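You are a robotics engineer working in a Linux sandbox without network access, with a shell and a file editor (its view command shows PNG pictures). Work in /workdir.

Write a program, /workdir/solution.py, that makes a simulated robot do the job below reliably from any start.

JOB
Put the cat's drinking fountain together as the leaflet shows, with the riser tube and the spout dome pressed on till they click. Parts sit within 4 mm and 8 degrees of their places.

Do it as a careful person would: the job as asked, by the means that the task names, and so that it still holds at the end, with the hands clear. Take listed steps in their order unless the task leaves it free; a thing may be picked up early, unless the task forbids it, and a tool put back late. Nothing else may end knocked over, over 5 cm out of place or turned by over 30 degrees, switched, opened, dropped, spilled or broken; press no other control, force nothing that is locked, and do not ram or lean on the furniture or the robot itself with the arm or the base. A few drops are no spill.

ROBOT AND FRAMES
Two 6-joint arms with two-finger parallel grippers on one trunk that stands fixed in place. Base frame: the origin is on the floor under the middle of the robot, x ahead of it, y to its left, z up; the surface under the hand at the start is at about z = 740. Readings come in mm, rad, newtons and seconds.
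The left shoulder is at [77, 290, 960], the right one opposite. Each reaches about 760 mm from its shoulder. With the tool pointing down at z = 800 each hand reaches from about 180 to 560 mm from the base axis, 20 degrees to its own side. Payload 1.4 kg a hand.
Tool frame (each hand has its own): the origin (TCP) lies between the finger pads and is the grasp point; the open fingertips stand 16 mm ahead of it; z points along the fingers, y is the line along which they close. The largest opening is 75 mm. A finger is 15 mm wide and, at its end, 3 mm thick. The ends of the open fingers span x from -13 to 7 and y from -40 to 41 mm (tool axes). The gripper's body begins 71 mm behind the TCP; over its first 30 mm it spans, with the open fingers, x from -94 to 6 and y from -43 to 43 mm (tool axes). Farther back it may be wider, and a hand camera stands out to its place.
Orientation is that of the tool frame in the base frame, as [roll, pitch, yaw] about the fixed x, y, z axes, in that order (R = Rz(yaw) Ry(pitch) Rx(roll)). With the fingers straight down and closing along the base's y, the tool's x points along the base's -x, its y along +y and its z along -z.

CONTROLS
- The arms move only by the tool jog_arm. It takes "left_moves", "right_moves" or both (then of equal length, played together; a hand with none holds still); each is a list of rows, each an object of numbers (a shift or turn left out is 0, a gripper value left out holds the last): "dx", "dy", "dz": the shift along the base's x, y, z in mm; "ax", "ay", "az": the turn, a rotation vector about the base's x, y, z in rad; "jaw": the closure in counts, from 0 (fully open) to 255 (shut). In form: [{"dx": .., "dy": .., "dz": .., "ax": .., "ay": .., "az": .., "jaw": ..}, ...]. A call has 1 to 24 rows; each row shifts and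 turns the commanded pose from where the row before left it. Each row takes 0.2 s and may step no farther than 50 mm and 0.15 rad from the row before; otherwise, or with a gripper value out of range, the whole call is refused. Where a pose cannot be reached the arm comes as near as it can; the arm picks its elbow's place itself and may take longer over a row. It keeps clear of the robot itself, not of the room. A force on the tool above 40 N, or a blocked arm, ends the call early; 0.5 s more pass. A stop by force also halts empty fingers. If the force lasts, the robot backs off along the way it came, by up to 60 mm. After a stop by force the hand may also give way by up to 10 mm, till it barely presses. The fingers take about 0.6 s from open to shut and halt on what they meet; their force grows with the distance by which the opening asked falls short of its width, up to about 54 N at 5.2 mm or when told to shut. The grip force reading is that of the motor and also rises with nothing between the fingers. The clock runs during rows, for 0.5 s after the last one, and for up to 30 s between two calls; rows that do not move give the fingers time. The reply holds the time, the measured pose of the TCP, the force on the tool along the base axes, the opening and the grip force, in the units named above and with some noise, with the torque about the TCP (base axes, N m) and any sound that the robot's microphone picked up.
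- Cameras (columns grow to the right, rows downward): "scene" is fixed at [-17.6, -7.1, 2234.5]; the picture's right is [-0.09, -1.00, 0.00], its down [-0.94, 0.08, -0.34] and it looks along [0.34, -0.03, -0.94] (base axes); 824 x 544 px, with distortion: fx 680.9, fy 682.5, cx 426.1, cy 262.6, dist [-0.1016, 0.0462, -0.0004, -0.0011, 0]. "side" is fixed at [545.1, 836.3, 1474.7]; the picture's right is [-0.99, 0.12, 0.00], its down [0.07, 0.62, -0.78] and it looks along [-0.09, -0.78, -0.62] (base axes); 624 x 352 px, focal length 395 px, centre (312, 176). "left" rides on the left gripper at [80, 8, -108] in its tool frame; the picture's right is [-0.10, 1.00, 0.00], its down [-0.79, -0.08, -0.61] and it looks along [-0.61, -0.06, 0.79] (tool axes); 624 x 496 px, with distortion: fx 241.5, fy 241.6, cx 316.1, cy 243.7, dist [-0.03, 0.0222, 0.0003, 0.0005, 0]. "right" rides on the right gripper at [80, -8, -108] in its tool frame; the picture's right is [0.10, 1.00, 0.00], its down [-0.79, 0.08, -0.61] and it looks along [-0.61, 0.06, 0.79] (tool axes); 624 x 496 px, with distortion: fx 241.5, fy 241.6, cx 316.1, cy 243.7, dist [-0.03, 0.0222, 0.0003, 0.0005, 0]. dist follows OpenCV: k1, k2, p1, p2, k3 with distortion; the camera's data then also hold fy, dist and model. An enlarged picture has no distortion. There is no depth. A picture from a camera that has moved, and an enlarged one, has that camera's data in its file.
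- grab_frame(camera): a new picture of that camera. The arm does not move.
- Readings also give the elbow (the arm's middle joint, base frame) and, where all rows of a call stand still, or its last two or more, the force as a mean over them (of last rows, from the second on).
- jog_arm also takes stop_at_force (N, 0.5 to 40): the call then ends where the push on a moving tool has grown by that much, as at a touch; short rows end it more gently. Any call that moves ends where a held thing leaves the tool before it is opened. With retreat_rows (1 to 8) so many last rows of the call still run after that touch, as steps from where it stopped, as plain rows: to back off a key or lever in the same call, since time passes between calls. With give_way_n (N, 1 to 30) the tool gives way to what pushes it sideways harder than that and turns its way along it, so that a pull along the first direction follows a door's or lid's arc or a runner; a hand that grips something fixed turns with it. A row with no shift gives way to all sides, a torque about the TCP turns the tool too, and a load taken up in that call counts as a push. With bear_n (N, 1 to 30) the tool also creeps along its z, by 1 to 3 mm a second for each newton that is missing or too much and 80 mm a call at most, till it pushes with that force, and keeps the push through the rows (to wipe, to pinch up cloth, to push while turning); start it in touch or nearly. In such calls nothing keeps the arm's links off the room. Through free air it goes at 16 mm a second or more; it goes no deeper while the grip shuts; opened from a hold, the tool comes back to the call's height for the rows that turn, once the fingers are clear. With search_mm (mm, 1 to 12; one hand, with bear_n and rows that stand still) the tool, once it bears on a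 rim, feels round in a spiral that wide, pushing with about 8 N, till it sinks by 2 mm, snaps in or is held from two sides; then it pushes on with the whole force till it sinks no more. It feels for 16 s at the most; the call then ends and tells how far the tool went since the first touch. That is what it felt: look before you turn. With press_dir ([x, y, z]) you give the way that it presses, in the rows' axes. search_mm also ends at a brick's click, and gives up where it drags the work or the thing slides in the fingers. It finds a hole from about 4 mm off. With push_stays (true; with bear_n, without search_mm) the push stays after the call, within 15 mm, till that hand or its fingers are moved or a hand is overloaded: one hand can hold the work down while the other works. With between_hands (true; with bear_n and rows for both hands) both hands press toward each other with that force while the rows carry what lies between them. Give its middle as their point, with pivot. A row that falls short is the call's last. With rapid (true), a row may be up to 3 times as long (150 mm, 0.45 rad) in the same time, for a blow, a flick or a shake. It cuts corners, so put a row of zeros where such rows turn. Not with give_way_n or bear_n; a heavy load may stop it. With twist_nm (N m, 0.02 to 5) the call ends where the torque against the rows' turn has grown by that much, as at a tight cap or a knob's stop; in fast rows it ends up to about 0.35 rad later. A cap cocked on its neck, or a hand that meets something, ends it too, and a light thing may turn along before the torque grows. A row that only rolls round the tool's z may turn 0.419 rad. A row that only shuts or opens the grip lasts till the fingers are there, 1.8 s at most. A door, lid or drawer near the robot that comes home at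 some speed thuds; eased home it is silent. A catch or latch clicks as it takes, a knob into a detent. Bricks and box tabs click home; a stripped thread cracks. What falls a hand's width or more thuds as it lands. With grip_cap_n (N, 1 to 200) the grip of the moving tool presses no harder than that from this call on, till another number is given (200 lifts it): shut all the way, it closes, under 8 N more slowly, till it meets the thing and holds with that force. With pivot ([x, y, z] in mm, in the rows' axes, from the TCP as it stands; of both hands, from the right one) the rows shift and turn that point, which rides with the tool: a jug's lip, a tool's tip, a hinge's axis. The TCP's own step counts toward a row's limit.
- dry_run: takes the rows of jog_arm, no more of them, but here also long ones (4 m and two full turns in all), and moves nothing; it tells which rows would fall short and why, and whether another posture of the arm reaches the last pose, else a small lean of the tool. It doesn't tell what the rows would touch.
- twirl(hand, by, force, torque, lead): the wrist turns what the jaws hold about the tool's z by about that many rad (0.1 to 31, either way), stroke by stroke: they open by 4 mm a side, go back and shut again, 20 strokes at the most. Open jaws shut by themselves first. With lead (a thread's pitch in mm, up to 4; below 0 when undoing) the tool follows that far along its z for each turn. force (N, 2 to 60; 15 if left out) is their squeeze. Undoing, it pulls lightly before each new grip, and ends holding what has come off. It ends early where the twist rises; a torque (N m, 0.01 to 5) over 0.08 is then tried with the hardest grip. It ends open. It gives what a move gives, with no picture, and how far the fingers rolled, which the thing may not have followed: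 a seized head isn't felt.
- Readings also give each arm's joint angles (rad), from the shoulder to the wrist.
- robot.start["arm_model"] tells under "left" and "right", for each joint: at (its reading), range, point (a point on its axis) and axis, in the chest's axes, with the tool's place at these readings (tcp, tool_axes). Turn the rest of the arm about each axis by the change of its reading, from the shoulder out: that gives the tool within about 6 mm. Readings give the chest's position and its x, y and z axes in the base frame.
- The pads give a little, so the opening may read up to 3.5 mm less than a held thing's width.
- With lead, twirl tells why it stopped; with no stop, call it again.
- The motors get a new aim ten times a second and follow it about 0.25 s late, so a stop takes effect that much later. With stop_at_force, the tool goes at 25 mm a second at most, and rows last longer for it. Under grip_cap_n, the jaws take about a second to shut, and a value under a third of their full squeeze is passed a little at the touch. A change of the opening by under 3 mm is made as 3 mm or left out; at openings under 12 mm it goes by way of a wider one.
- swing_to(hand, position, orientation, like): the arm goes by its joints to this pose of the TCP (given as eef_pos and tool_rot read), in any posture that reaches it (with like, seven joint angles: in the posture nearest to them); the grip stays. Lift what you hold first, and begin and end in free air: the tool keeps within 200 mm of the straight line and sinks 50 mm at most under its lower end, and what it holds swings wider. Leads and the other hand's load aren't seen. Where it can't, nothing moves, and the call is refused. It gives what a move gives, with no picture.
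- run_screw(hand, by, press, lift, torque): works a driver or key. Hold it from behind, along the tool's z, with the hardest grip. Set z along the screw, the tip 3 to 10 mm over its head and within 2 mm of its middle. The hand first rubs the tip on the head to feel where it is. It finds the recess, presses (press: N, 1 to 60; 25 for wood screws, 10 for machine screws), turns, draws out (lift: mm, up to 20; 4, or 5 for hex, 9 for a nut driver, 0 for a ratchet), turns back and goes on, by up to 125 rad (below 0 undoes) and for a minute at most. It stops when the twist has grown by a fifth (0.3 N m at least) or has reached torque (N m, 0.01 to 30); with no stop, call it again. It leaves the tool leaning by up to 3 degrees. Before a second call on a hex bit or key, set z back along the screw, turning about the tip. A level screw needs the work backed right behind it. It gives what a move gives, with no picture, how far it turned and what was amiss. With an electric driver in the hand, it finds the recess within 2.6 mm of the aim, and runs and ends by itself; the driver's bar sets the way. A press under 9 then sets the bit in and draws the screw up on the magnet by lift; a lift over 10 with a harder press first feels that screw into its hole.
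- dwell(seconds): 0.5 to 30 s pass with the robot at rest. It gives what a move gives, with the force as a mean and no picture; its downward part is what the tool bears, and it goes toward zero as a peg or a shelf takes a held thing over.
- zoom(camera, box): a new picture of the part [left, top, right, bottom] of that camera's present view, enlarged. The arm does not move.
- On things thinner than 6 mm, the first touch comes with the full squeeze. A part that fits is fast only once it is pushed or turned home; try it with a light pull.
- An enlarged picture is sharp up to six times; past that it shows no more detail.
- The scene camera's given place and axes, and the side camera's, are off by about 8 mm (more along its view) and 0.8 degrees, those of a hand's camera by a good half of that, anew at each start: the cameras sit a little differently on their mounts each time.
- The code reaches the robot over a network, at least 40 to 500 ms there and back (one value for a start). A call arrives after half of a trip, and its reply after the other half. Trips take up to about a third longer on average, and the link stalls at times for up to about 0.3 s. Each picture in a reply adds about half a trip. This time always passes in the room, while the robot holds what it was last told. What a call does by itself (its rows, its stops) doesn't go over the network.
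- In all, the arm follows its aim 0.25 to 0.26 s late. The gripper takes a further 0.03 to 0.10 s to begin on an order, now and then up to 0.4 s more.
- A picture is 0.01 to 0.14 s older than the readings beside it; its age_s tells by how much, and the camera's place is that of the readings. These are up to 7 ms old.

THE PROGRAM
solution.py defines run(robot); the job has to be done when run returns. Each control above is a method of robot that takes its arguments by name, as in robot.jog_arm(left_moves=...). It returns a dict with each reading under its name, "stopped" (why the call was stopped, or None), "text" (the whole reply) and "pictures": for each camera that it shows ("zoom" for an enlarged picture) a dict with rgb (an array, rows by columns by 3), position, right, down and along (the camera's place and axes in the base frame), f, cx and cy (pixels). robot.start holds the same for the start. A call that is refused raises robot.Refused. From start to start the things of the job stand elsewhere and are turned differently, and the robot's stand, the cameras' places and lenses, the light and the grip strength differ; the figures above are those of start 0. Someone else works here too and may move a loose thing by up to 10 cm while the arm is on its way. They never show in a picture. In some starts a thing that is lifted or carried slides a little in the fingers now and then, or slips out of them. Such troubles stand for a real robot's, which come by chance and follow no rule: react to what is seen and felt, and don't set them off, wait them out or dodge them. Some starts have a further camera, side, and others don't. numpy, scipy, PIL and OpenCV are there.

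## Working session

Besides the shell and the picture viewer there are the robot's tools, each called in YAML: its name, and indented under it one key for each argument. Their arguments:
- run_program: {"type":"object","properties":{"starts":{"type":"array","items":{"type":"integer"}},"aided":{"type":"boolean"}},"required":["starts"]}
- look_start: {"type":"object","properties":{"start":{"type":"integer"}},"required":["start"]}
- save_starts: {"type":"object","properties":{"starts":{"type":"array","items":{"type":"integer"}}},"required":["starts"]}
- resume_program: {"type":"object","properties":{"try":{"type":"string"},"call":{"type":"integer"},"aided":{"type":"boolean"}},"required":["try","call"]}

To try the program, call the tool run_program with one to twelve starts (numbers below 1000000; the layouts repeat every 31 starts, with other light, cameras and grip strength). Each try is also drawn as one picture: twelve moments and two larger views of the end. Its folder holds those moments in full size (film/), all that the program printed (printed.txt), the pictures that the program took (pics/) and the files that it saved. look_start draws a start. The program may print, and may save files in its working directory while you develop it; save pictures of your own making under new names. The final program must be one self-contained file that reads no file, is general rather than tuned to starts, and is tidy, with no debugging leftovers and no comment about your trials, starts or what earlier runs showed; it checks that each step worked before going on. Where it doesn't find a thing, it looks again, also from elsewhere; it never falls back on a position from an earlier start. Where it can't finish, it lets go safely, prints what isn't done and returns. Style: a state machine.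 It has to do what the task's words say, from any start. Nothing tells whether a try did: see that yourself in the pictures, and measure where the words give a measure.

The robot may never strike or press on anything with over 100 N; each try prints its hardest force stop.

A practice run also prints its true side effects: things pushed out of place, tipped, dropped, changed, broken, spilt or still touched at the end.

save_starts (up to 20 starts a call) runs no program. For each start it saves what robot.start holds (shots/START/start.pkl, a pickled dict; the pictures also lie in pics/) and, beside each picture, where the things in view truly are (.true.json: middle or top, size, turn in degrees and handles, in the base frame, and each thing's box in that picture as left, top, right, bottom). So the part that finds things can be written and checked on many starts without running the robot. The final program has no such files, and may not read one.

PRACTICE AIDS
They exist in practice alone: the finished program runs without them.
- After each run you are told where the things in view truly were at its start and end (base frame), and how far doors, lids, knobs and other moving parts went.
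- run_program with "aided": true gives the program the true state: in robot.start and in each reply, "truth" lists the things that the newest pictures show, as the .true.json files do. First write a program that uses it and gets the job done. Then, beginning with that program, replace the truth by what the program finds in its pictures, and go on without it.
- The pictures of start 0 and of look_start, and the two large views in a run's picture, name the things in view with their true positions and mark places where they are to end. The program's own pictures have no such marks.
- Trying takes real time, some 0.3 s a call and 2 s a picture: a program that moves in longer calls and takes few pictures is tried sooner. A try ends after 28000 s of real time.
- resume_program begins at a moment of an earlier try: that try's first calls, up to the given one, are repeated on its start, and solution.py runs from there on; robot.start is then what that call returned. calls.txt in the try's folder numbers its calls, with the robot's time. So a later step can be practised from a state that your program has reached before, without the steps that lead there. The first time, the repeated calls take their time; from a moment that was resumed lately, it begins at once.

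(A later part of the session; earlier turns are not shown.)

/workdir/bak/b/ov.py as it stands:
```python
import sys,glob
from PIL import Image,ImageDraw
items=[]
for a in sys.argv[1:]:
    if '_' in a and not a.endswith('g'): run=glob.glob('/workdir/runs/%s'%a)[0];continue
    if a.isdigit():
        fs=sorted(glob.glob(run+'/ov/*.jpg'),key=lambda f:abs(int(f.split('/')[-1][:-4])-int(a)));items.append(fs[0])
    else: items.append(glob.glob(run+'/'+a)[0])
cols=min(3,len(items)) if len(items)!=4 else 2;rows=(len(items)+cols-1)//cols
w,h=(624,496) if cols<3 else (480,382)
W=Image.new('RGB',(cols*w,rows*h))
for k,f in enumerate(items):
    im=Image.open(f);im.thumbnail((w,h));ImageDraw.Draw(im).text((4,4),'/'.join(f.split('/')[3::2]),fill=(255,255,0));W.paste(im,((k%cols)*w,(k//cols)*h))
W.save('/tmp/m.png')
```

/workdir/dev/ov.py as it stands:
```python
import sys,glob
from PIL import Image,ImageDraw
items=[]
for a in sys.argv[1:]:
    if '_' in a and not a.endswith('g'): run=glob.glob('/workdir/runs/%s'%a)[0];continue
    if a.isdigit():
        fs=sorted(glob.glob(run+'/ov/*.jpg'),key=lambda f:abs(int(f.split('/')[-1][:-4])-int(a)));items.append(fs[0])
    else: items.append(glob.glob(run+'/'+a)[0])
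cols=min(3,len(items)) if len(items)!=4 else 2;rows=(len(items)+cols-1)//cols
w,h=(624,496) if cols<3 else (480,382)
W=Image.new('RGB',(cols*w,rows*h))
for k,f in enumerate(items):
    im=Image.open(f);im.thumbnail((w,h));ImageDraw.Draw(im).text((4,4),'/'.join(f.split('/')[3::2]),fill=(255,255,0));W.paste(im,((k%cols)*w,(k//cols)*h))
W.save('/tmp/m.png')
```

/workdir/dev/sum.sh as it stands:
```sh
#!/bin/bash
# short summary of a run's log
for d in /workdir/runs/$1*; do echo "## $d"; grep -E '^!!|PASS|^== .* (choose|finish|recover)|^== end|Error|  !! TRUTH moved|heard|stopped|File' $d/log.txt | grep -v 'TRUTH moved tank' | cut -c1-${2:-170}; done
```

run_program:
  starts: [0,4,9,13,18,19,1,2,3,5,7,8]
  aided: true

```text
start 0: the program ran to its end; ended at 517 s after 330 calls; force stops 0; side effects: none; picture: runs/027_start0/film.png
truly, at the start (base frame, mm): fountain tank middle [571.0, 75.0, 782.0], turned -133.0 degrees; fountain pump middle [385.0, 52.0, 763.0], turned 60.0 degrees; foam block middle [359.0, -130.0, 755.0], turned -108.0 degrees; pump cover middle [673.0, 316.0, 760.0], turned 105.0 degrees; filter deck middle [467.0, 330.0, 752.0], turned 12.0 degrees; carbon filter middle [382.0, 149.0, 749.0], turned -83.0 degrees; drinking plate middle [693.0, -399.0, 754.0], turned -159.0 degrees; riser tube middle [384.0, -246.0, 790.0], turned -86.0 degrees; spout dome middle [461.0, -131.0, 757.0], turned 174.0 degrees; drying stand middle [386.0, -286.0, 753.0], turned -86.0 degrees
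truly, at the end (base frame, mm): fountain tank middle [532.0, 140.0, 782.0], turned 164.0 degrees; fountain pump middle [525.0, 112.0, 767.0], turned 164.0 degrees; foam block middle [534.0, 145.0, 759.0], turned 163.0 degrees; pump cover middle [527.0, 125.0, 764.0], turned 164.0 degrees; filter deck middle [532.0, 139.0, 806.0], turned 163.0 degrees; carbon filter middle [541.0, 167.0, 806.0], turned -17.0 degrees; drinking plate middle [532.0, 139.0, 833.0], turned 164.0 degrees; riser tube middle [522.0, 104.0, 821.0], turned -115.0 degrees; spout dome middle [522.0, 104.0, 866.0], turned 160.0 degrees; drying stand middle [385.0, -283.0, 753.0], turned -86.0 degrees
The fountain is put together.
end 330 calls ['pump', 'foam', 'cover', 'riser', 'deck', 'filter', 'plate', 'dome']

start 4: the program ran to its end; ended at 278 s after 123 calls; force stops 0; side effects: none; picture: runs/027_start4/film.png
truly, at the start (base frame, mm): fountain tank middle [469.0, 126.0, 782.0], turned -179.0 degrees; fountain pump middle [658.0, 232.0, 763.0], turned -137.0 degrees; foam block middle [614.0, 52.0, 755.0], turned 125.0 degrees; pump cover middle [541.0, 271.0, 760.0], turned -112.0 degrees; filter deck middle [472.0, 518.0, 752.0], turned 18.0 degrees; carbon filter middle [417.0, 277.0, 749.0], turned 65.0 degrees; drinking plate middle [671.0, -119.0, 754.0], turned 23.0 degrees; riser tube middle [431.0, -96.0, 790.0], turned -78.0 degrees; spout dome middle [499.0, -190.0, 760.0], turned -162.0 degrees; drying stand middle [440.0, -135.0, 753.0], turned -78.0 degrees
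truly, at the end (base frame, mm): fountain tank middle [469.0, 126.0, 782.0], turned -179.0 degrees; fountain pump middle [472.0, 100.0, 776.0], turned -178.0 degrees; foam block middle [614.0, 52.0, 755.0], turned 125.0 degrees; pump cover middle [541.0, 271.0, 760.0], turned -112.0 degrees; filter deck middle [472.0, 518.0, 752.0], turned 18.0 degrees; carbon filter middle [417.0, 277.0, 749.0], turned 65.0 degrees; drinking plate middle [671.0, -119.0, 754.0], turned 23.0 degrees; riser tube middle [431.0, -96.0, 790.0], turned -78.0 degrees; spout dome middle [499.0, -190.0, 760.0], turned -162.0 degrees; drying stand middle [440.0, -135.0, 753.0], turned -78.0 degrees
pump: not where expected: pump
pump: stopped in row 1 (left hand): the held thing left the tool; the commanded pose is now the measured one
pump: stopped in row 21 (left hand): the held thing left the tool; the commanded pose is now the measured one
pump: no route
pump: no route
pump: no route
pump: no route
Not fitted: pump, foam, cover, riser, deck, filter, plate, dome
end 123 calls []

start 9: the program ran to its end; ended at 802 s after 415 calls; force stops 0; side effects: none; picture: runs/027_start9/film.png
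truly, at the start (base frame, mm): fountain tank middle [465.0, 95.0, 782.0], turned -31.0 degrees; fountain pump middle [308.0, 273.0, 763.0], turned 126.0 degrees; foam block middle [232.0, -76.0, 755.0], turned 75.0 degrees; pump cover middle [442.0, 263.0, 760.0], turned 5.0 degrees; filter deck middle [354.0, 409.0, 752.0], turned -96.0 degrees; carbon filter middle [247.0, 141.0, 749.0], turned -148.0 degrees; drinking plate middle [496.0, -133.0, 754.0], turned -176.0 degrees; riser tube middle [234.0, -205.0, 790.0], turned -70.0 degrees; spout dome middle [342.0, -237.0, 757.0], turned -159.0 degrees; drying stand middle [247.0, -242.0, 753.0], turned -70.0 degrees; leaflet middle [705.0, 126.0, 873.0], turned -90.0 degrees
truly, at the end (base frame, mm): fountain tank middle [380.0, 52.0, 782.0], turned 31.0 degrees; fountain pump middle [365.0, 76.0, 767.0], turned 33.0 degrees; foam block middle [383.0, 47.0, 759.0], turned -148.0 degrees; pump cover middle [372.0, 65.0, 764.0], turned 31.0 degrees; filter deck middle [380.0, 51.0, 806.0], turned 31.0 degrees; carbon filter middle [247.0, 141.0, 749.0], turned -148.0 degrees; drinking plate middle [496.0, -133.0, 754.0], turned -176.0 degrees; riser tube middle [361.0, 83.0, 821.0], turned -146.0 degrees; spout dome middle [342.0, -237.0, 757.0], turned -159.0 degrees; drying stand middle [246.0, -243.0, 753.0], turned -69.0 degrees
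foam: not where expected: foam
deck: not seen in its place
deck: not where expected: deck
Not fitted: deck, filter, plate, dome
end 415 calls ['pump', 'foam', 'cover', 'riser']

start 13: the program ran to its end; ended at 265 s after 108 calls; force stops 0; side effects: none; picture: runs/027_start13/film.png
truly, at the start (base frame, mm): fountain tank middle [521.0, -35.0, 782.0], turned 11.0 degrees; fountain pump middle [349.0, 131.0, 763.0], turned 89.0 degrees; foam block middle [443.0, -165.0, 755.0], turned 89.0 degrees; pump cover middle [642.0, 207.0, 760.0], turned -121.0 degrees; filter deck middle [449.0, 291.0, 752.0], turned -3.0 degrees; carbon filter middle [364.0, -129.0, 749.0], turned -108.0 degrees; drinking plate middle [542.0, -331.0, 754.0], turned 5.0 degrees; riser tube middle [369.0, -296.0, 790.0], turned -96.0 degrees; spout dome middle [477.0, -457.0, 757.0], turned -89.0 degrees; drying stand middle [365.0, -336.0, 753.0], turned -96.0 degrees
truly, at the end (base frame, mm): fountain tank middle [521.0, -35.0, 782.0], turned 11.0 degrees; fountain pump middle [349.0, 131.0, 763.0], turned 89.0 degrees; foam block middle [443.0, -165.0, 755.0], turned 89.0 degrees; pump cover middle [642.0, 207.0, 760.0], turned -121.0 degrees; filter deck middle [449.0, 291.0, 752.0], turned -3.0 degrees; carbon filter middle [364.0, -129.0, 749.0], turned -108.0 degrees; drinking plate middle [542.0, -331.0, 754.0], turned 5.0 degrees; riser tube middle [369.0, -296.0, 790.0], turned -96.0 degrees; spout dome middle [477.0, -457.0, 757.0], turned -89.0 degrees; drying stand middle [365.0, -336.0, 753.0], turned -96.0 degrees; leaflet middle [826.0, -67.0, 873.0], turned -94.0 degrees
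tank: no clear way
tank: no clear way
tank: no clear way
tank: no clear way
tank: no clear way
tank: no clear way
tank: no clear way
tank: no clear way
tank: no clear way
tank: no clear way
tank: no clear way
tank: no clear way
tank: no clear way
tank: no clear way
tank: no clear way
tank: no clear way
tank: no clear way
tank: no route
pump: no route
tank: no route
pump: no route
Not fitted: pump, foam, cover, riser, deck, filter, plate, dome
end 108 calls []

start 18: the program ran to its end; ended at 559 s after 331 calls; force stops 0; side effects: none; picture: runs/027_start18/film.png
truly, at the start (base frame, mm): fountain tank middle [418.0, 46.0, 782.0], turned -6.0 degrees; fountain pump middle [263.0, 89.0, 763.0], turned 64.0 degrees; foam block middle [401.0, 217.0, 755.0], turned -34.0 degrees; pump cover middle [507.0, 228.0, 760.0], turned -149.0 degrees; filter deck middle [420.0, 402.0, 752.0], turned -125.0 degrees; carbon filter middle [256.0, 244.0, 749.0], turned -164.0 degrees; drinking plate middle [450.0, -341.0, 754.0], turned -62.0 degrees; riser tube middle [256.0, -257.0, 790.0], turned -114.0 degrees; spout dome middle [414.0, -118.0, 757.0], turned 105.0 degrees; drying stand middle [240.0, -294.0, 753.0], turned -114.0 degrees
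truly, at the end (base frame, mm): fountain tank middle [400.0, 18.0, 782.0], turned -151.0 degrees; fountain pump middle [414.0, -7.0, 767.0], turned -151.0 degrees; foam block middle [397.0, 23.0, 759.0], turned -151.0 degrees; pump cover middle [407.0, 5.0, 764.0], turned -151.0 degrees; filter deck middle [401.0, 17.0, 806.0], turned -151.0 degrees; carbon filter middle [388.0, 42.0, 806.0], turned 29.0 degrees; drinking plate middle [401.0, 17.0, 833.0], turned -151.0 degrees; riser tube middle [418.0, -14.0, 821.0], turned -115.0 degrees; spout dome middle [418.0, -14.0, 866.0], turned -150.0 degrees; drying stand middle [240.0, -292.0, 753.0], turned -113.0 degrees
The fountain is put together.
end 331 calls ['pump', 'foam', 'cover', 'riser', 'deck', 'filter', 'plate', 'dome']

start 19: the program ran to its end; ended at 390 s after 192 calls; force stops 0; side effects: none; picture: runs/027_start19/film.png
truly, at the start (base frame, mm): fountain tank middle [459.0, 16.0, 782.0], turned 4.0 degrees; fountain pump middle [321.0, 228.0, 763.0], turned -158.0 degrees; foam block middle [388.0, 145.0, 755.0], turned -98.0 degrees; pump cover middle [279.0, -20.0, 760.0], turned -93.0 degrees; filter deck middle [516.0, 202.0, 752.0], turned 171.0 degrees; carbon filter middle [369.0, 453.0, 749.0], turned -77.0 degrees; drinking plate middle [490.0, -230.0, 754.0], turned -19.0 degrees; riser tube middle [305.0, -225.0, 790.0], turned -127.0 degrees; spout dome middle [265.0, -313.0, 765.0], turned -107.0 degrees; drying stand middle [281.0, -257.0, 753.0], turned -127.0 degrees
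truly, at the end (base frame, mm): fountain tank middle [421.0, -8.0, 782.0], turned 89.0 degrees; fountain pump middle [393.0, -8.0, 767.0], turned 89.0 degrees; foam block middle [401.0, 123.0, 755.0], turned 165.0 degrees; pump cover middle [279.0, -20.0, 760.0], turned -93.0 degrees; filter deck middle [516.0, 202.0, 752.0], turned 171.0 degrees; carbon filter middle [369.0, 453.0, 749.0], turned -77.0 degrees; drinking plate middle [490.0, -230.0, 754.0], turned -19.0 degrees; riser tube middle [305.0, -225.0, 790.0], turned -127.0 degrees; spout dome middle [265.0, -313.0, 765.0], turned -107.0 degrees; drying stand middle [281.0, -257.0, 753.0], turned -127.0 degrees
pump: stopped in row 7 (left hand): the held thing left the tool; the commanded pose is now the measured one
foam: no route
foam: no route
foam: no route
foam: no route
Not fitted: foam, cover, riser, deck, filter, plate, dome
end 192 calls ['pump']

start 1: the program ran to its end; ended at 652 s after 365 calls; force stops 0; side effects: none; picture: runs/027_start1/film.png
truly, at the start (base frame, mm): fountain tank middle [556.0, 135.0, 782.0], turned -83.0 degrees; fountain pump middle [401.0, 134.0, 763.0], turned -84.0 degrees; foam block middle [485.0, -5.0, 755.0], turned -71.0 degrees; pump cover middle [578.0, -79.0, 760.0], turned -127.0 degrees; filter deck middle [492.0, 451.0, 752.0], turned 105.0 degrees; carbon filter middle [311.0, 465.0, 749.0], turned 156.0 degrees; drinking plate middle [578.0, -257.0, 754.0], turned -23.0 degrees; riser tube middle [389.0, -204.0, 790.0], turned -86.0 degrees; spout dome middle [350.0, -392.0, 757.0], turned 1.0 degrees; drying stand middle [392.0, -244.0, 753.0], turned -86.0 degrees
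truly, at the end (base frame, mm): fountain tank middle [388.0, 276.0, 782.0], turned 164.0 degrees; fountain pump middle [381.0, 250.0, 767.0], turned 164.0 degrees; foam block middle [388.0, 281.0, 759.0], turned 164.0 degrees; pump cover middle [384.0, 262.0, 764.0], turned 164.0 degrees; filter deck middle [388.0, 277.0, 806.0], turned 165.0 degrees; carbon filter middle [396.0, 304.0, 806.0], turned 165.0 degrees; drinking plate middle [388.0, 276.0, 833.0], turned 164.0 degrees; riser tube middle [379.0, 242.0, 821.0], turned -116.0 degrees; spout dome middle [379.0, 242.0, 866.0], turned 151.0 degrees; drying stand middle [391.0, -240.0, 753.0], turned -85.0 degrees
The fountain is put together.
end 365 calls ['pump', 'foam', 'cover', 'riser', 'deck', 'filter', 'plate', 'dome']

start 2: the program ran to its end; ended at 1266 s after 615 calls; force stops 0; side effects: none; picture: runs/027_start2/film.png
truly, at the start (base frame, mm): fountain tank middle [476.0, 165.0, 782.0], turned 134.0 degrees; fountain pump middle [539.0, 318.0, 763.0], turned -91.0 degrees; foam block middle [448.0, -57.0, 755.0], turned 128.0 degrees; pump cover middle [666.0, 325.0, 760.0], turned 35.0 degrees; filter deck middle [564.0, 537.0, 752.0], turned -21.0 degrees; carbon filter middle [440.0, 381.0, 749.0], turned -33.0 degrees; drinking plate middle [606.0, -109.0, 754.0], turned 47.0 degrees; riser tube middle [377.0, -45.0, 790.0], turned -90.0 degrees; spout dome middle [559.0, -284.0, 757.0], turned -97.0 degrees; drying stand middle [377.0, -85.0, 753.0], turned -90.0 degrees
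truly, at the end (base frame, mm): fountain tank middle [475.0, 125.0, 782.0], turned 165.0 degrees; fountain pump middle [467.0, 98.0, 767.0], turned 165.0 degrees; foam block middle [475.0, 131.0, 759.0], turned -15.0 degrees; pump cover middle [471.0, 111.0, 764.0], turned 165.0 degrees; filter deck middle [474.0, 125.0, 806.0], turned 165.0 degrees; carbon filter middle [440.0, 381.0, 749.0], turned -33.0 degrees; drinking plate middle [606.0, -109.0, 754.0], turned 47.0 degrees; riser tube middle [464.0, 90.0, 821.0], turned -74.0 degrees; spout dome middle [559.0, -284.0, 757.0], turned -97.0 degrees; drying stand middle [375.0, -83.0, 753.0], turned -89.0 degrees
deck: not seen in its place
deck: not where expected: deck
deck: not where expected: deck
deck: not where expected: deck
deck: not where expected: deck
deck: the grip is wrong
deck: not where expected: deck
deck: not where expected: deck
deck: not where expected: deck
deck: not where expected: deck
deck: not where expected: deck
deck: not where expected: deck
deck: not where expected: deck
deck: no route
deck: no route
deck: no route
deck: no route
Not fitted: deck, filter, plate, dome
end 615 calls ['pump', 'foam', 'cover', 'riser']

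start 3: the program ran to its end; ended at 528 s after 321 calls; force stops 0; side effects: none; picture: runs/027_start3/film.png
truly, at the start (base frame, mm): fountain tank middle [473.0, 61.0, 782.0], turned 55.0 degrees; fountain pump middle [257.0, 218.0, 763.0], turned 101.0 degrees; foam block middle [239.0, 74.0, 755.0], turned -39.0 degrees; pump cover middle [390.0, 252.0, 760.0], turned 160.0 degrees; filter deck middle [463.0, 494.0, 752.0], turned -143.0 degrees; carbon filter middle [282.0, 459.0, 749.0], turned 44.0 degrees; drinking plate middle [479.0, -203.0, 754.0], turned -122.0 degrees; riser tube middle [310.0, -233.0, 790.0], turned -117.0 degrees; spout dome middle [267.0, -147.0, 757.0], turned 162.0 degrees; drying stand middle [292.0, -269.0, 753.0], turned -117.0 degrees; leaflet middle [726.0, -22.0, 873.0], turned -90.0 degrees
truly, at the end (base frame, mm): fountain tank middle [378.0, -23.0, 782.0], turned -60.0 degrees; fountain pump middle [403.0, -9.0, 767.0], turned -60.0 degrees; foam block middle [373.0, -26.0, 759.0], turned -60.0 degrees; pump cover middle [391.0, -15.0, 764.0], turned -61.0 degrees; filter deck middle [379.0, -23.0, 806.0], turned -60.0 degrees; carbon filter middle [282.0, 459.0, 749.0], turned 44.0 degrees; drinking plate middle [479.0, -203.0, 754.0], turned -122.0 degrees; riser tube middle [410.0, -5.0, 821.0], turned -72.0 degrees; spout dome middle [267.0, -147.0, 757.0], turned 162.0 degrees; drying stand middle [292.0, -269.0, 753.0], turned -116.0 degrees
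deck: not seen in its place
filter: no route
filter: no route
filter: no route
filter: no route
Not fitted: filter, plate, dome
end 321 calls ['pump', 'foam', 'cover', 'riser', 'deck']

start 5: the program ran to its end; ended at 216 s after 130 calls; force stops 0; side effects: none; picture: runs/027_start5/film.png
truly, at the start (base frame, mm): fountain tank middle [592.0, 33.0, 782.0], turned 85.0 degrees; fountain pump middle [417.0, 499.0, 763.0], turned -24.0 degrees; foam block middle [580.0, 183.0, 755.0], turned -119.0 degrees; pump cover middle [420.0, 88.0, 760.0], turned -9.0 degrees; filter deck middle [520.0, 329.0, 752.0], turned -172.0 degrees; carbon filter middle [378.0, 393.0, 749.0], turned -73.0 degrees; drinking plate middle [722.0, -290.0, 754.0], turned -33.0 degrees; riser tube middle [456.0, -229.0, 790.0], turned -97.0 degrees; spout dome middle [425.0, -127.0, 757.0], turned 71.0 degrees; drying stand middle [451.0, -268.0, 753.0], turned -97.0 degrees
truly, at the end (base frame, mm): fountain tank middle [536.0, -12.0, 782.0], turned 61.0 degrees; fountain pump middle [512.0, 1.0, 767.0], turned 62.0 degrees; foam block middle [580.0, 183.0, 755.0], turned -119.0 degrees; pump cover middle [420.0, 88.0, 760.0], turned -9.0 degrees; filter deck middle [520.0, 329.0, 752.0], turned -172.0 degrees; carbon filter middle [378.0, 393.0, 749.0], turned -73.0 degrees; drinking plate middle [722.0, -290.0, 754.0], turned -33.0 degrees; riser tube middle [456.0, -229.0, 790.0], turned -97.0 degrees; spout dome middle [425.0, -127.0, 757.0], turned 71.0 degrees; drying stand middle [451.0, -268.0, 753.0], turned -97.0 degrees
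foam: no route
foam: no route
foam: no route
foam: no route
Not fitted: foam, cover, riser, deck, filter, plate, dome
end 130 calls ['pump']

start 7: the program ran to its end; ended at 552 s after 338 calls; force stops 0; side effects: none; picture: runs/027_start7/film.png
truly, at the start (base frame, mm): fountain tank middle [516.0, 81.0, 782.0], turned -107.0 degrees; fountain pump middle [369.0, 82.0, 763.0], turned 84.0 degrees; foam block middle [517.0, -128.0, 755.0], turned 129.0 degrees; pump cover middle [336.0, 358.0, 760.0], turned -111.0 degrees; filter deck middle [501.0, 308.0, 752.0], turned 109.0 degrees; carbon filter middle [419.0, 467.0, 749.0], turned 19.0 degrees; drinking plate middle [681.0, -278.0, 754.0], turned 168.0 degrees; riser tube middle [375.0, -264.0, 790.0], turned -92.0 degrees; spout dome middle [415.0, -78.0, 757.0], turned -74.0 degrees; drying stand middle [373.0, -304.0, 753.0], turned -92.0 degrees
truly, at the end (base frame, mm): fountain tank middle [508.0, 100.0, 782.0], turned 165.0 degrees; fountain pump middle [501.0, 73.0, 767.0], turned 164.0 degrees; foam block middle [509.0, 106.0, 759.0], turned 165.0 degrees; pump cover middle [504.0, 85.0, 764.0], turned 165.0 degrees; filter deck middle [507.0, 99.0, 806.0], turned 165.0 degrees; carbon filter middle [515.0, 127.0, 806.0], turned -15.0 degrees; drinking plate middle [508.0, 99.0, 833.0], turned 165.0 degrees; riser tube middle [499.0, 65.0, 821.0], turned -63.0 degrees; spout dome middle [499.0, 65.0, 866.0], turned -44.0 degrees; drying stand middle [373.0, -304.0, 753.0], turned -92.0 degrees
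The fountain is put together.
end 338 calls ['pump', 'foam', 'cover', 'riser', 'deck', 'filter', 'plate', 'dome']

start 8: the program ran to its end; ended at 812 s after 474 calls; force stops 0; side effects: none; picture: runs/027_start8/film.png
truly, at the start (base frame, mm): fountain tank middle [424.0, -28.0, 782.0], turned -100.0 degrees; fountain pump middle [263.0, 392.0, 763.0], turned 23.0 degrees; foam block middle [417.0, -212.0, 755.0], turned -41.0 degrees; pump cover middle [466.0, 135.0, 760.0], turned 74.0 degrees; filter deck middle [439.0, 379.0, 752.0], turned 156.0 degrees; carbon filter middle [303.0, 206.0, 749.0], turned -129.0 degrees; drinking plate middle [500.0, -366.0, 754.0], turned 80.0 degrees; riser tube middle [305.0, -340.0, 790.0], turned -74.0 degrees; spout dome middle [285.0, -54.0, 757.0], turned 128.0 degrees; drying stand middle [316.0, -378.0, 753.0], turned -74.0 degrees
truly, at the end (base frame, mm): fountain tank middle [428.0, -18.0, 782.0], turned 1.0 degrees; fountain pump middle [429.0, 11.0, 767.0], turned 1.0 degrees; foam block middle [429.0, -23.0, 759.0], turned 1.0 degrees; pump cover middle [428.0, -3.0, 764.0], turned 1.0 degrees; filter deck middle [429.0, -18.0, 806.0], turned 1.0 degrees; carbon filter middle [430.0, -46.0, 806.0], turned -179.0 degrees; drinking plate middle [429.0, -18.0, 833.0], turned 1.0 degrees; riser tube middle [428.0, 19.0, 821.0], turned -102.0 degrees; spout dome middle [428.0, 19.0, 866.0], turned -113.0 degrees; drying stand middle [315.0, -378.0, 753.0], turned -74.0 degrees
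plate: does not pass the rim
plate: does not pass the rim
The fountain is put together.
end 474 calls ['pump', 'foam', 'cover', 'riser', 'deck', 'filter', 'plate', 'dome']
```

```bash
cd /workdir; for s in 13 5 19 3; do dev/sum.sh 027_start$s/ 150 | head -14; done
```

```text
## /workdir/runs/027_start13/calls.txt
## /workdir/runs/027_start13/ck
## /workdir/runs/027_start13/film
## /workdir/runs/027_start13/film.png
## /workdir/runs/027_start13/joints.txt
## /workdir/runs/027_start13/log.txt
## /workdir/runs/027_start13/ov
## /workdir/runs/027_start13/pics
## /workdir/runs/027_start13/printed.txt
## /workdir/runs/027_start13/solution.py
## /workdir/runs/027_start13/start.pkl
## /workdir/runs/027_start5/calls.txt
## /workdir/runs/027_start5/ck
## /workdir/runs/027_start5/film
## /workdir/runs/027_start5/film.png
## /workdir/runs/027_start5/joints.txt
## /workdir/runs/027_start5/log.txt
## /workdir/runs/027_start5/ov
## /workdir/runs/027_start5/pics
## /workdir/runs/027_start5/printed.txt
## /workdir/runs/027_start5/solution.py
## /workdir/runs/027_start5/start.pkl
## /workdir/runs/027_start19/calls.txt
## /workdir/runs/027_start19/ck
## /workdir/runs/027_start19/film
## /workdir/runs/027_start19/film.png
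## /workdir/runs/027_start19/joints.txt
## /workdir/runs/027_start19/log.txt
## /workdir/runs/027_start19/ov
## /workdir/runs/027_start19/pics
## /workdir/runs/027_start19/printed.txt
## /workdir/runs/027_start19/solution.py
## /workdir/runs/027_start19/start.pkl
## /workdir/runs/027_start3/calls.txt
## /workdir/runs/027_start3/ck
## /workdir/runs/027_start3/film
## /workdir/runs/027_start3/film.png
## /workdir/runs/027_start3/joints.txt
## /workdir/runs/027_start3/log.txt
## /workdir/runs/027_start3/ov
## /workdir/runs/027_start3/pics
## /workdir/runs/027_start3/printed.txt
## /workdir/runs/027_start3/solution.py
## /workdir/runs/027_start3/start.pklgrep: /workdir/runs/027_start13/calls.txt/log.txt: Not a directory
grep: /workdir/runs/027_start13/ck/log.txt: No such file or directory
grep: /workdir/runs/027_start13/film/log.txt: No such file or directory
grep: /workdir/runs/027_start13/film.png/log.txt: Not a directory
grep: /workdir/runs/027_start13/joints.txt/log.txt: Not a directory
grep: /workdir/runs/027_start13/log.txt/log.txt: Not a directory
grep: /workdir/runs/027_start13/ov/log.txt: No such file or directory
grep: /workdir/runs/027_start13/pics/log.txt: No such file or directory
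grep: /workdir/runs/027_start13/printed.txt/log.txt: Not a directory
grep: /workdir/runs/027_start13/solution.py/log.txt: Not a directory
grep: /workdir/runs/027_start13/start.pkl/log.txt: Not a directory
grep: /workdir/runs/027_start5/calls.txt/log.txt: Not a directory
grep: /workdir/runs/027_start5/ck/log.txt: No such file or directory
grep: /workdir/runs/027_start5/film/log.txt: No such file or directory
grep: /workdir/runs/027_start5/film.png/log.txt: Not a directory
grep: /workdir/runs/027_start5/joints.txt/log.txt: Not a directory
grep: /workdir/runs/027_start5/log.txt/log.txt: Not a directory
grep: /workdir/runs/027_start5/ov/log.txt: No such file or directory
grep: /workdir/runs/027_start5/pics/log.txt: No such file or directory
grep: /workdir/runs/027_start5/printed.txt/log.txt: Not a directory
grep: /workdir/runs/027_start5/solution.py/log.txt: Not a directory
grep: /workdir/runs/027_start5/start.pkl/log.txt: Not a directory
grep: /workdir/runs/027_start19/calls.txt/log.txt: Not a directory
grep: /workdir/runs/027_start19/ck/log.txt: No such file or directory
grep: /workdir/runs/027_start19/film/log.txt: No such file or directory
grep: /workdir/runs/027_start19/film.png/log.txt: Not a directory
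grep: /workdir/runs/027_start19/joints.txt/log.txt: Not a directory
grep: /workdir/runs/027_start19/log.txt/log.txt: Not a directory
grep: /workdir/runs/027_start19/ov/log.txt: No such file or directory
grep: /workdir/runs/027_start19/pics/log.txt: No such file or directory
grep: /workdir/runs/027_start19/printed.txt/log.txt: Not a directory
grep: /workdir/runs/027_start19/solution.py/log.txt: Not a directory
grep: /workdir/runs/027_start19/start.pkl/log.txt: Not a directory
grep: /workdir/runs/027_start3/calls.txt/log.txt: Not a directory
grep: /workdir/runs/027_start3/ck/log.txt: No such file or directory
grep: /workdir/runs/027_start3/film/log.txt: No such file or directory
grep: /workdir/runs/027_start3/film.png/log.txt: Not a directory
grep: /workdir/runs/027_start3/joints.txt/log.txt: Not a directory
grep: /workdir/runs/027_start3/log.txt/log.txt: Not a directory
grep: /workdir/runs/027_start3/ov/log.txt: No such file or directory
grep: /workdir/runs/027_start3/pics/log.txt: No such file or directory
grep: /workdir/runs/027_start3/printed.txt/log.txt: Not a directory
grep: /workdir/runs/027_start3/solution.py/log.txt: Not a directory
grep: /workdir/runs/027_start3/start.pkl/log.txt: Not a directory
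```

```bash
cd /workdir && grep -n -m1 "thread deck" runs/027_start9/log.txt; awk '/thread deck/{f=1} f{print; n++} n>60{exit}' runs/027_start9/log.txt | cut -c1-170
```

```text
371:== #223 t=360 real=825 thread deck 
== #223 t=360 real=825 thread deck 
  #224 move l [ -0.5  -0.3 -18.8   0.1  -0.2  -0.1] -> [-0.5  0.4 -1.5 -0.4  0.1  0.1] F [ 0.8  0.  -0.7] calls 1 
  #225 see left tank m=0.92 sh=0.35 d=[-0.1 -0.0 -0.1  0.1  0.0 -0.0] sd=[1.3 1.3 0.8 0.1 0.2 0.6] 0.1s
  #225 see left riser m=0.58 sh=0.37 d=[ 0.1  0.1 -0.4 -0.1  0.0  0.0] sd=[0.6 0.5 0.6 0.3 0.4 1.4] 0.0s
  #225 see left deck m=0.57 sh=0.67 d=[-0.1 -0.0 -0.0 -0.1  0.0  0.0] sd=[0.2 0.2 0.3 0.4 0.4 0.3] 0.3s
  #226 move l [-1.0  0.9 -2.2 -0.2  0.1  0.1] -> [ 0.0  1.0 -1.3  0.0  0.0  0.1] F [ 0.6 -0.7 -0.1] calls 1 
  #227 see left tank m=0.92 sh=0.35 d=[ 0.2 -0.8  0.4 -0.0 -0.0 -0.1] sd=[1.1 1.1 0.5 0.1 0.1 0.6] 0.1s
  #227 see left riser m=0.54 sh=0.36 d=[-0.0  0.0 -0.0 -0.0 -0.0 -0.0] sd=[0.5 0.4 0.4 0.3 0.3 1.4] 0.0s
  #227 see left deck m=0.58 sh=0.67 d=[ 0.0  0.0 -0.0 -0.0  0.0 -0.0] sd=[0.2 0.2 0.3 0.4 0.3 0.3] 0.3s
  #228 trace l  F [ 0.  -1.2 -0.1] calls 1 
  #229 see left tank m=0.92 sh=0.40 d=[ 0.1  0.3 -0.1  0.1  0.0  0.1] sd=[1.3 1.3 0.7 0.1 0.2 0.6] 0.1s
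  #229 see left riser m=0.58 sh=0.49 d=[ 0.0  0.0 -0.1 -0.0  0.0 -0.0] sd=[0.5 0.4 0.3 0.3 0.3 1.4] 0.0s
  #229 see left deck m=0.73 sh=0.66 d=[ 0.1  0.0 -0.0 -0.0 -0.0  0.0] sd=[0.2 0.2 0.3 0.4 0.3 0.3] 0.1s
  PASS deck 31 True height 21.1 -> 21.6 [ 0.7 -1.1 21.4 -0.1 -0.1  0.0] ([815.0, 840.0], 0)
== #229 t=366 real=844 settle deck 
  #230 move l [ -0.7   1.1 -27.3   0.1   0.1  -0.0] -> [-0.1  0.6 -5.5  0.1  0.1 -0.0] F [-0.3  0.3  4.7] calls 1 
== #230 t=369 real=848 release deck true c=[381.0, 51.0, 806.0] yaw=31.0 tilt=0 z=[794.0, 818.0] | est [374.4  44.7 794.2] yaw 29.6 lean 0.1
  #233 move l [ 0.0  0.0 58.3  0.0  0.0  0.0] -> [-0.1  0.2 -0.4  0.2  0.2  0.0] F [0.2 0.  0.3] calls 1 
== #233 t=373 real=853 check deck 
  #234 see left tank m=0.92 sh=0.45 d=[-0.8  0.4  0.8 -0.0  0.0 -0.0] sd=[1.6 1.6 0.9 0.2 0.2 0.6] 0.2s
  #234 see left riser m=0.53 sh=0.66 d=[ 0.1 -0.1 -0.0  0.0 -0.0 -0.1] sd=[0.5 0.4 0.3 0.3 0.3 1.4] 0.0s
  #234 see left deck m=0.45 sh=0.68 d=[-0.7  2.0  1.2 -1.0 -3.0  0.0] sd=[1.2 1.2 1.2 1.5 1.5 1.5] 0.6s
== #234 t=373 real=857 plan deck 
== #234 t=373 real=857 approach deck 
  #236 see left tank m=0.92 sh=0.53 d=[ 0.7 -0.6 -0.1 -0.1 -0.0  0.1] sd=[1.4 1.3 1.0 0.2 0.2 0.3] 0.1s
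  #236 see left riser m=0.60 sh=0.67 d=[ 0.0  0.0 -0.3 -0.1  0.0  0.1] sd=[0.4 0.4 0.3 0.3 0.3 1.4] 0.0s
  #236 see left filter m=0.97 sh=0.30 d=[ 0.2  0.0 -0.1  0.0 -0.0  0.0] sd=[0.6 0.6 0.3 0.2 0.2 0.2] 0.0s
  #236 see left plate m=0.67 sh=0.31 d=[-0.2 -0.1 -0.3  0.0  0.0 -0.0] sd=[0.7 0.6 0.4 0.1 0.1 0.2] 0.1s
  #236 see left stand m=0.49 sh=1.00 d=[-0.4  0.0  0.3  0.0  0.1  0.0] sd=[0.5 0.3 0.5 0.2 0.2 0.1] 0.6s
  #236 see left deck m=0.32 sh=0.55 d=[ 0.0 -0.1 -0.7 -0.5  0.3 -0.1] sd=[0.3 0.3 0.4 0.4 0.3 0.2] 0.6s
  #237 move l [ -2.2   0.7 -28.9   0.1  -0.2  -0.4] -> [-0.1 -0.4 -0.8 -0.4 -0.1  0.1] F [-0.6  1.1  2.2] calls 1 
== #237 t=383 real=869 take deck true c=[380.0, 51.0, 806.0] yaw=31.0 tilt=0 z=[794.0, 818.0] | est [373.1  47.3 795.4] yaw 29.7 lean 3.0
  #238 see left deck m=0.25 sh=0.41 d=[-0.8  0.0 -0.7  0.0  0.4  0.0] sd=[0.9 0.8 0.9 0.4 0.3 0.2] 0.1s
!! setback not where expected: deck
== #238 t=383 real=872 recover deck 
  #239 move l [ 0.0  0.0 57.5  0.0  0.0  0.0] -> [-0.3 -0.1 -0.4 -0.1 -0.0 -0.0] F [ 0.5 -0.1 -1.6] calls 1 
== #239 t=385 real=873 survey deck 
  #241 see left tank m=0.72 sh=0.64 d=[ 0.3  0.2  0.6 -0.0 -0.1  0.1] sd=[1.3 1.3 1.0 0.2 0.2 0.2] 0.2s
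  #241 see left plate m=0.56 sh=0.73 d=[ 0.4  0.5 -0.0 -0.0 -0.0  0.1] sd=[0.6 0.5 0.5 0.1 0.1 0.2] 0.8s
  #241 see left riser m=0.54 sh=0.87 d=[-0.1 -0.1 -0.1 -0.0  0.0  0.1] sd=[0.4 0.4 0.4 0.3 0.3 1.4] 0.0s
  #241 see left dome m=0.78 sh=1.00 d=[-0.3  0.0 -0.0 -0.0 -0.0 -0.0] sd=[0.5 0.4 0.5 0.3 0.3 0.1] 0.1s
  #241 see left cover m=0.05 sh=0.76 d=[ 0.0  0.0 -0.0  0.0  0.0  0.0] sd=[0.3 0.3 0.3 0.2 0.2 0.2] 0.0s
  #242 IDENT left deck spot [460.   4. 752.] worth 0.29 [372.  43. 809.] yaw 28 lean 10 1.7s
  #245 IDENT scene deck spot [432.  12. 752.] worth 0.44 [361.  74. 871.] yaw 30 lean 9 2.6s
  #249 IDENT scene deck spot [428.  56. 752.] worth 0.36 [386.  54. 775.] yaw -61 lean 17 1.8s
  #252 see left plate m=0.86 sh=0.12 d=[ 1.3  0.6  0.2  0.0 -0.1  0.1] sd=[2.0 1.5 1.7 0.2 0.2 0.2] 0.3s
  #257 see right tank m=0.86 sh=0.61 d=[ 0.1  1.4  0.9  0.1 -0.1  0.0] sd=[1.6 1.3 1.4 0.2 0.2 0.2] 0.6s
  #257 see right plate m=0.72 sh=0.91 d=[-0.4 -0.0 -0.3  0.0  0.0 -0.0] sd=[0.5 0.5 0.6 0.1 0.1 0.1] 0.1s
  #257 see right filter m=0.93 sh=0.88 d=[ 0.4  0.4  0.4  0.0  0.0 -0.1] sd=[0.4 0.4 0.5 0.2 0.2 0.1] 0.1s
  #257 see right riser m=0.21 sh=0.17 d=[ 0.0 -0.0 -0.0 -0.0 -0.0 -0.0] sd=[0.4 0.4 0.4 0.3 0.2 1.4] 0.0s
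  #257 see right dome m=0.85 sh=1.00 d=[ 0.2 -0.1  0.1 -0.0 -0.0  0.0] sd=[0.4 0.3 0.4 0.3 0.3 0.1] 0.1s
  #257 see right cover m=0.01 sh=0.34 d=[-0.0 -0.0 -0.0  0.0 -0.0 -0.0] sd=[0.3 0.3 0.3 0.2 0.2 0.2] 0.0s
  #258 IDENT right deck spot [480.  72. 752.] worth 0.12 [516. 108. 740.] yaw -178 lean 0 2.2s
  #259 IDENT right deck spot [328. 148. 752.] worth 0.04 [354. 126. 740.] yaw 33 lean 0 2.4s
  #262 see left tank m=0.78 sh=0.71 d=[-1.1  0.6 -1.0  0.1  0.2 -0.0] sd=[1.4 1.2 1.1 0.2 0.2 0.2] 0.6s
  #262 see left plate m=0.36 sh=0.36 d=[ 0.0  0.1 -0.1  0.0 -0.0  0.0] sd=[0.6 0.5 0.5 0.1 0.1 0.1] 1.3s
  #262 see left filter m=0.93 sh=1.00 d=[ 0.6  0.3 -0.2  0.0 -0.1 -0.0] sd=[0.4 0.4 0.4 0.2 0.2 0.2] 0.1s
  #262 see left riser m=0.50 sh=0.87 d=[-0.1 -0.1 -0.1 -0.0  0.0 -0.0] sd=[0.4 0.4 0.4 0.3 0.2 1.4] 0.0s
  #262 see left dome m=0.76 sh=1.00 d=[ 0.3  0.0 -0.1 -0.0 -0.0  0.0] sd=[0.6 0.3 0.6 0.3 0.3 0.1] 0.0s
  #262 see left cover m=0.11 sh=0.44 d=[ 0.0  0.1 -0.1  0.0  0.0 -0.0] sd=[0.3 0.3 0.3 0.2 0.2 0.2] 0.0s
  #263 IDENT left deck spot [468.  48. 752.] worth 0.04 [446.  51. 740.] yaw -61 lean 0 2.7s
```

```bash
cd /workdir && python dev/ov.py 027_start9 229 234 236 238; for s in 13 5 19 3; do dev/sum.sh 027_start$s 150 2>/dev/null | head -8; done
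```

```text
## /workdir/runs/027_start13
!! setback no clear way
== #45 t=74 real=233 recover tank true c=[521.0, -35.0, 782.0] yaw=11.0 tilt=0 z=[740.0, 825.0] | est [525.6 -30.9 740.1] yaw 11.7 lean 0.3
!! setback no clear way
== #60 t=85 real=280 recover tank true c=[521.0, -35.0, 782.0] yaw=11.0 tilt=0 z=[740.0, 825.0] | est [530.7 -26.8 740.2] yaw 12.3 lean 0.3
!! setback no clear way
== #63 t=90 real=287 recover tank true c=[521.0, -35.0, 782.0] yaw=11.0 tilt=0 z=[740.0, 825.0] | est [530.8 -26.4 740.2] yaw 12.3 lean 0.3
== #66 t=93 real=292 choose tank true c=[521.0, -35.0, 782.0] yaw=11.0 tilt=0 z=[740.0, 825.0] | est [531.  -26.3 740.2] yaw 12.4 lean 0.3
## /workdir/runs/027_start5
== #69 t=94 real=278 choose tank true c=[592.0, 33.0, 782.0] yaw=85.0 tilt=0 z=[740.0, 825.0] | est [583.1  20.3 740.4] yaw 83.8 lean 0.1
== #86 t=120 real=333 choose tank true c=[536.0, -12.0, 782.0] yaw=61.0 tilt=0 z=[740.0, 825.0] | est [526.3 -24.4 740.2] yaw 59.7 lean 0.1
  PASS pump 8.2 True height -0.9 -> -0.6 [ 0.8 -0.5 -0.7  0.2  0.1  0.2] ([744.0, 790.0], 0)
== #129 t=187 real=459 choose pump true c=[512.0, 1.0, 767.0] yaw=62.0 tilt=0 z=[744.0, 790.0] | est [500.7 -11.7 744.2] yaw 59.9 lean 0.4
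== #129 t=187 real=463 choose foam true c=[580.0, 183.0, 755.0] yaw=-119.0 tilt=0 z=[740.0, 770.0] | est [576.1 168.9 739.1] yaw 59.1 lean 0.6
== #129 t=187 real=474 choose foam true c=[580.0, 183.0, 755.0] yaw=-119.0 tilt=0 z=[740.0, 770.0] | est [576.1 168.9 739.1] yaw 59.1 lean 0.6
== #129 t=187 real=484 choose foam true c=[580.0, 183.0, 755.0] yaw=-119.0 tilt=0 z=[740.0, 770.0] | est [576.1 168.9 739.1] yaw 59.1 lean 0.6
## /workdir/runs/027_start19
== #59 t=116 real=270 choose tank true c=[459.0, 16.0, 782.0] yaw=4.0 tilt=0 z=[740.0, 825.0] | est [462.2  22.7 740.2] yaw 4.5 lean 0.2
== #76 t=149 real=331 choose tank true c=[421.0, -8.0, 782.0] yaw=89.0 tilt=0 z=[740.0, 825.0] | est [425.2  -1.8 740.2] yaw 90.2 lean 0.1
  !! TRUTH moved pump [321.0, 228.0, 763.0] -158.0 -> [321.0, 226.0, 763.0] -164.0 #84
  #87 left {} F [-0.2, -0.8, -0.4] op 0.0 39.2 | heard: thud stopped in row 7 (left hand): the held thing left the tool; the commanded pose is now the
!! setback stopped in row 7 (left hand): the held thing left the tool; the commanded pose is now the measured one
== #87 t=172 real=364 recover pump true c=[325.0, 228.0, 763.0] yaw=-173.0 tilt=0 z=[740.0, 786.0] | est [338.7 213.5 825.7] yaw -171.1 lean 0.2
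== #96 t=190 real=396 choose pump true c=[325.0, 228.0, 763.0] yaw=-173.0 tilt=0 z=[740.0, 786.0] | est [325.6 232.5 740.4] yaw -172.2 lean 0.3
## /workdir/runs/027_start3
== #65 t=94 real=288 choose tank true c=[473.0, 61.0, 782.0] yaw=55.0 tilt=0 z=[740.0, 825.0] | est [476.4  58.4 740.2] yaw 54.5 lean 0.2
== #84 t=129 real=356 choose tank true c=[377.0, -22.0, 782.0] yaw=-60.0 tilt=0 z=[740.0, 825.0] | est [379.  -24.  740.1] yaw -60.1 lean 0.1
  !! TRUTH moved pump [257.0, 218.0, 763.0] 101.0 -> [253.0, 216.0, 763.0] 112.0 #92
  PASS pump 8.2 True height -1.0 -> -0.5 [-0.3 -0.5 -0.6 -0.0  0.3 -0.1] ([744.0, 791.0], 1)
== #130 t=204 real=490 choose pump true c=[402.0, -8.0, 767.0] yaw=-60.0 tilt=0 z=[744.0, 790.0] | est [402.8 -10.5 743.7] yaw -59.9 lean 0.3
  PASS foam 34 True height 23.8 -> 24.2 [-2.4 -1.8 24.1 -0.1 -0.3 -0.1] ([768.0, 799.0], 3)
  !! TRUTH moved foam [371.0, -24.0, 764.0] -60.0 -> [374.0, -25.0, 760.0] -60.0 #184
```

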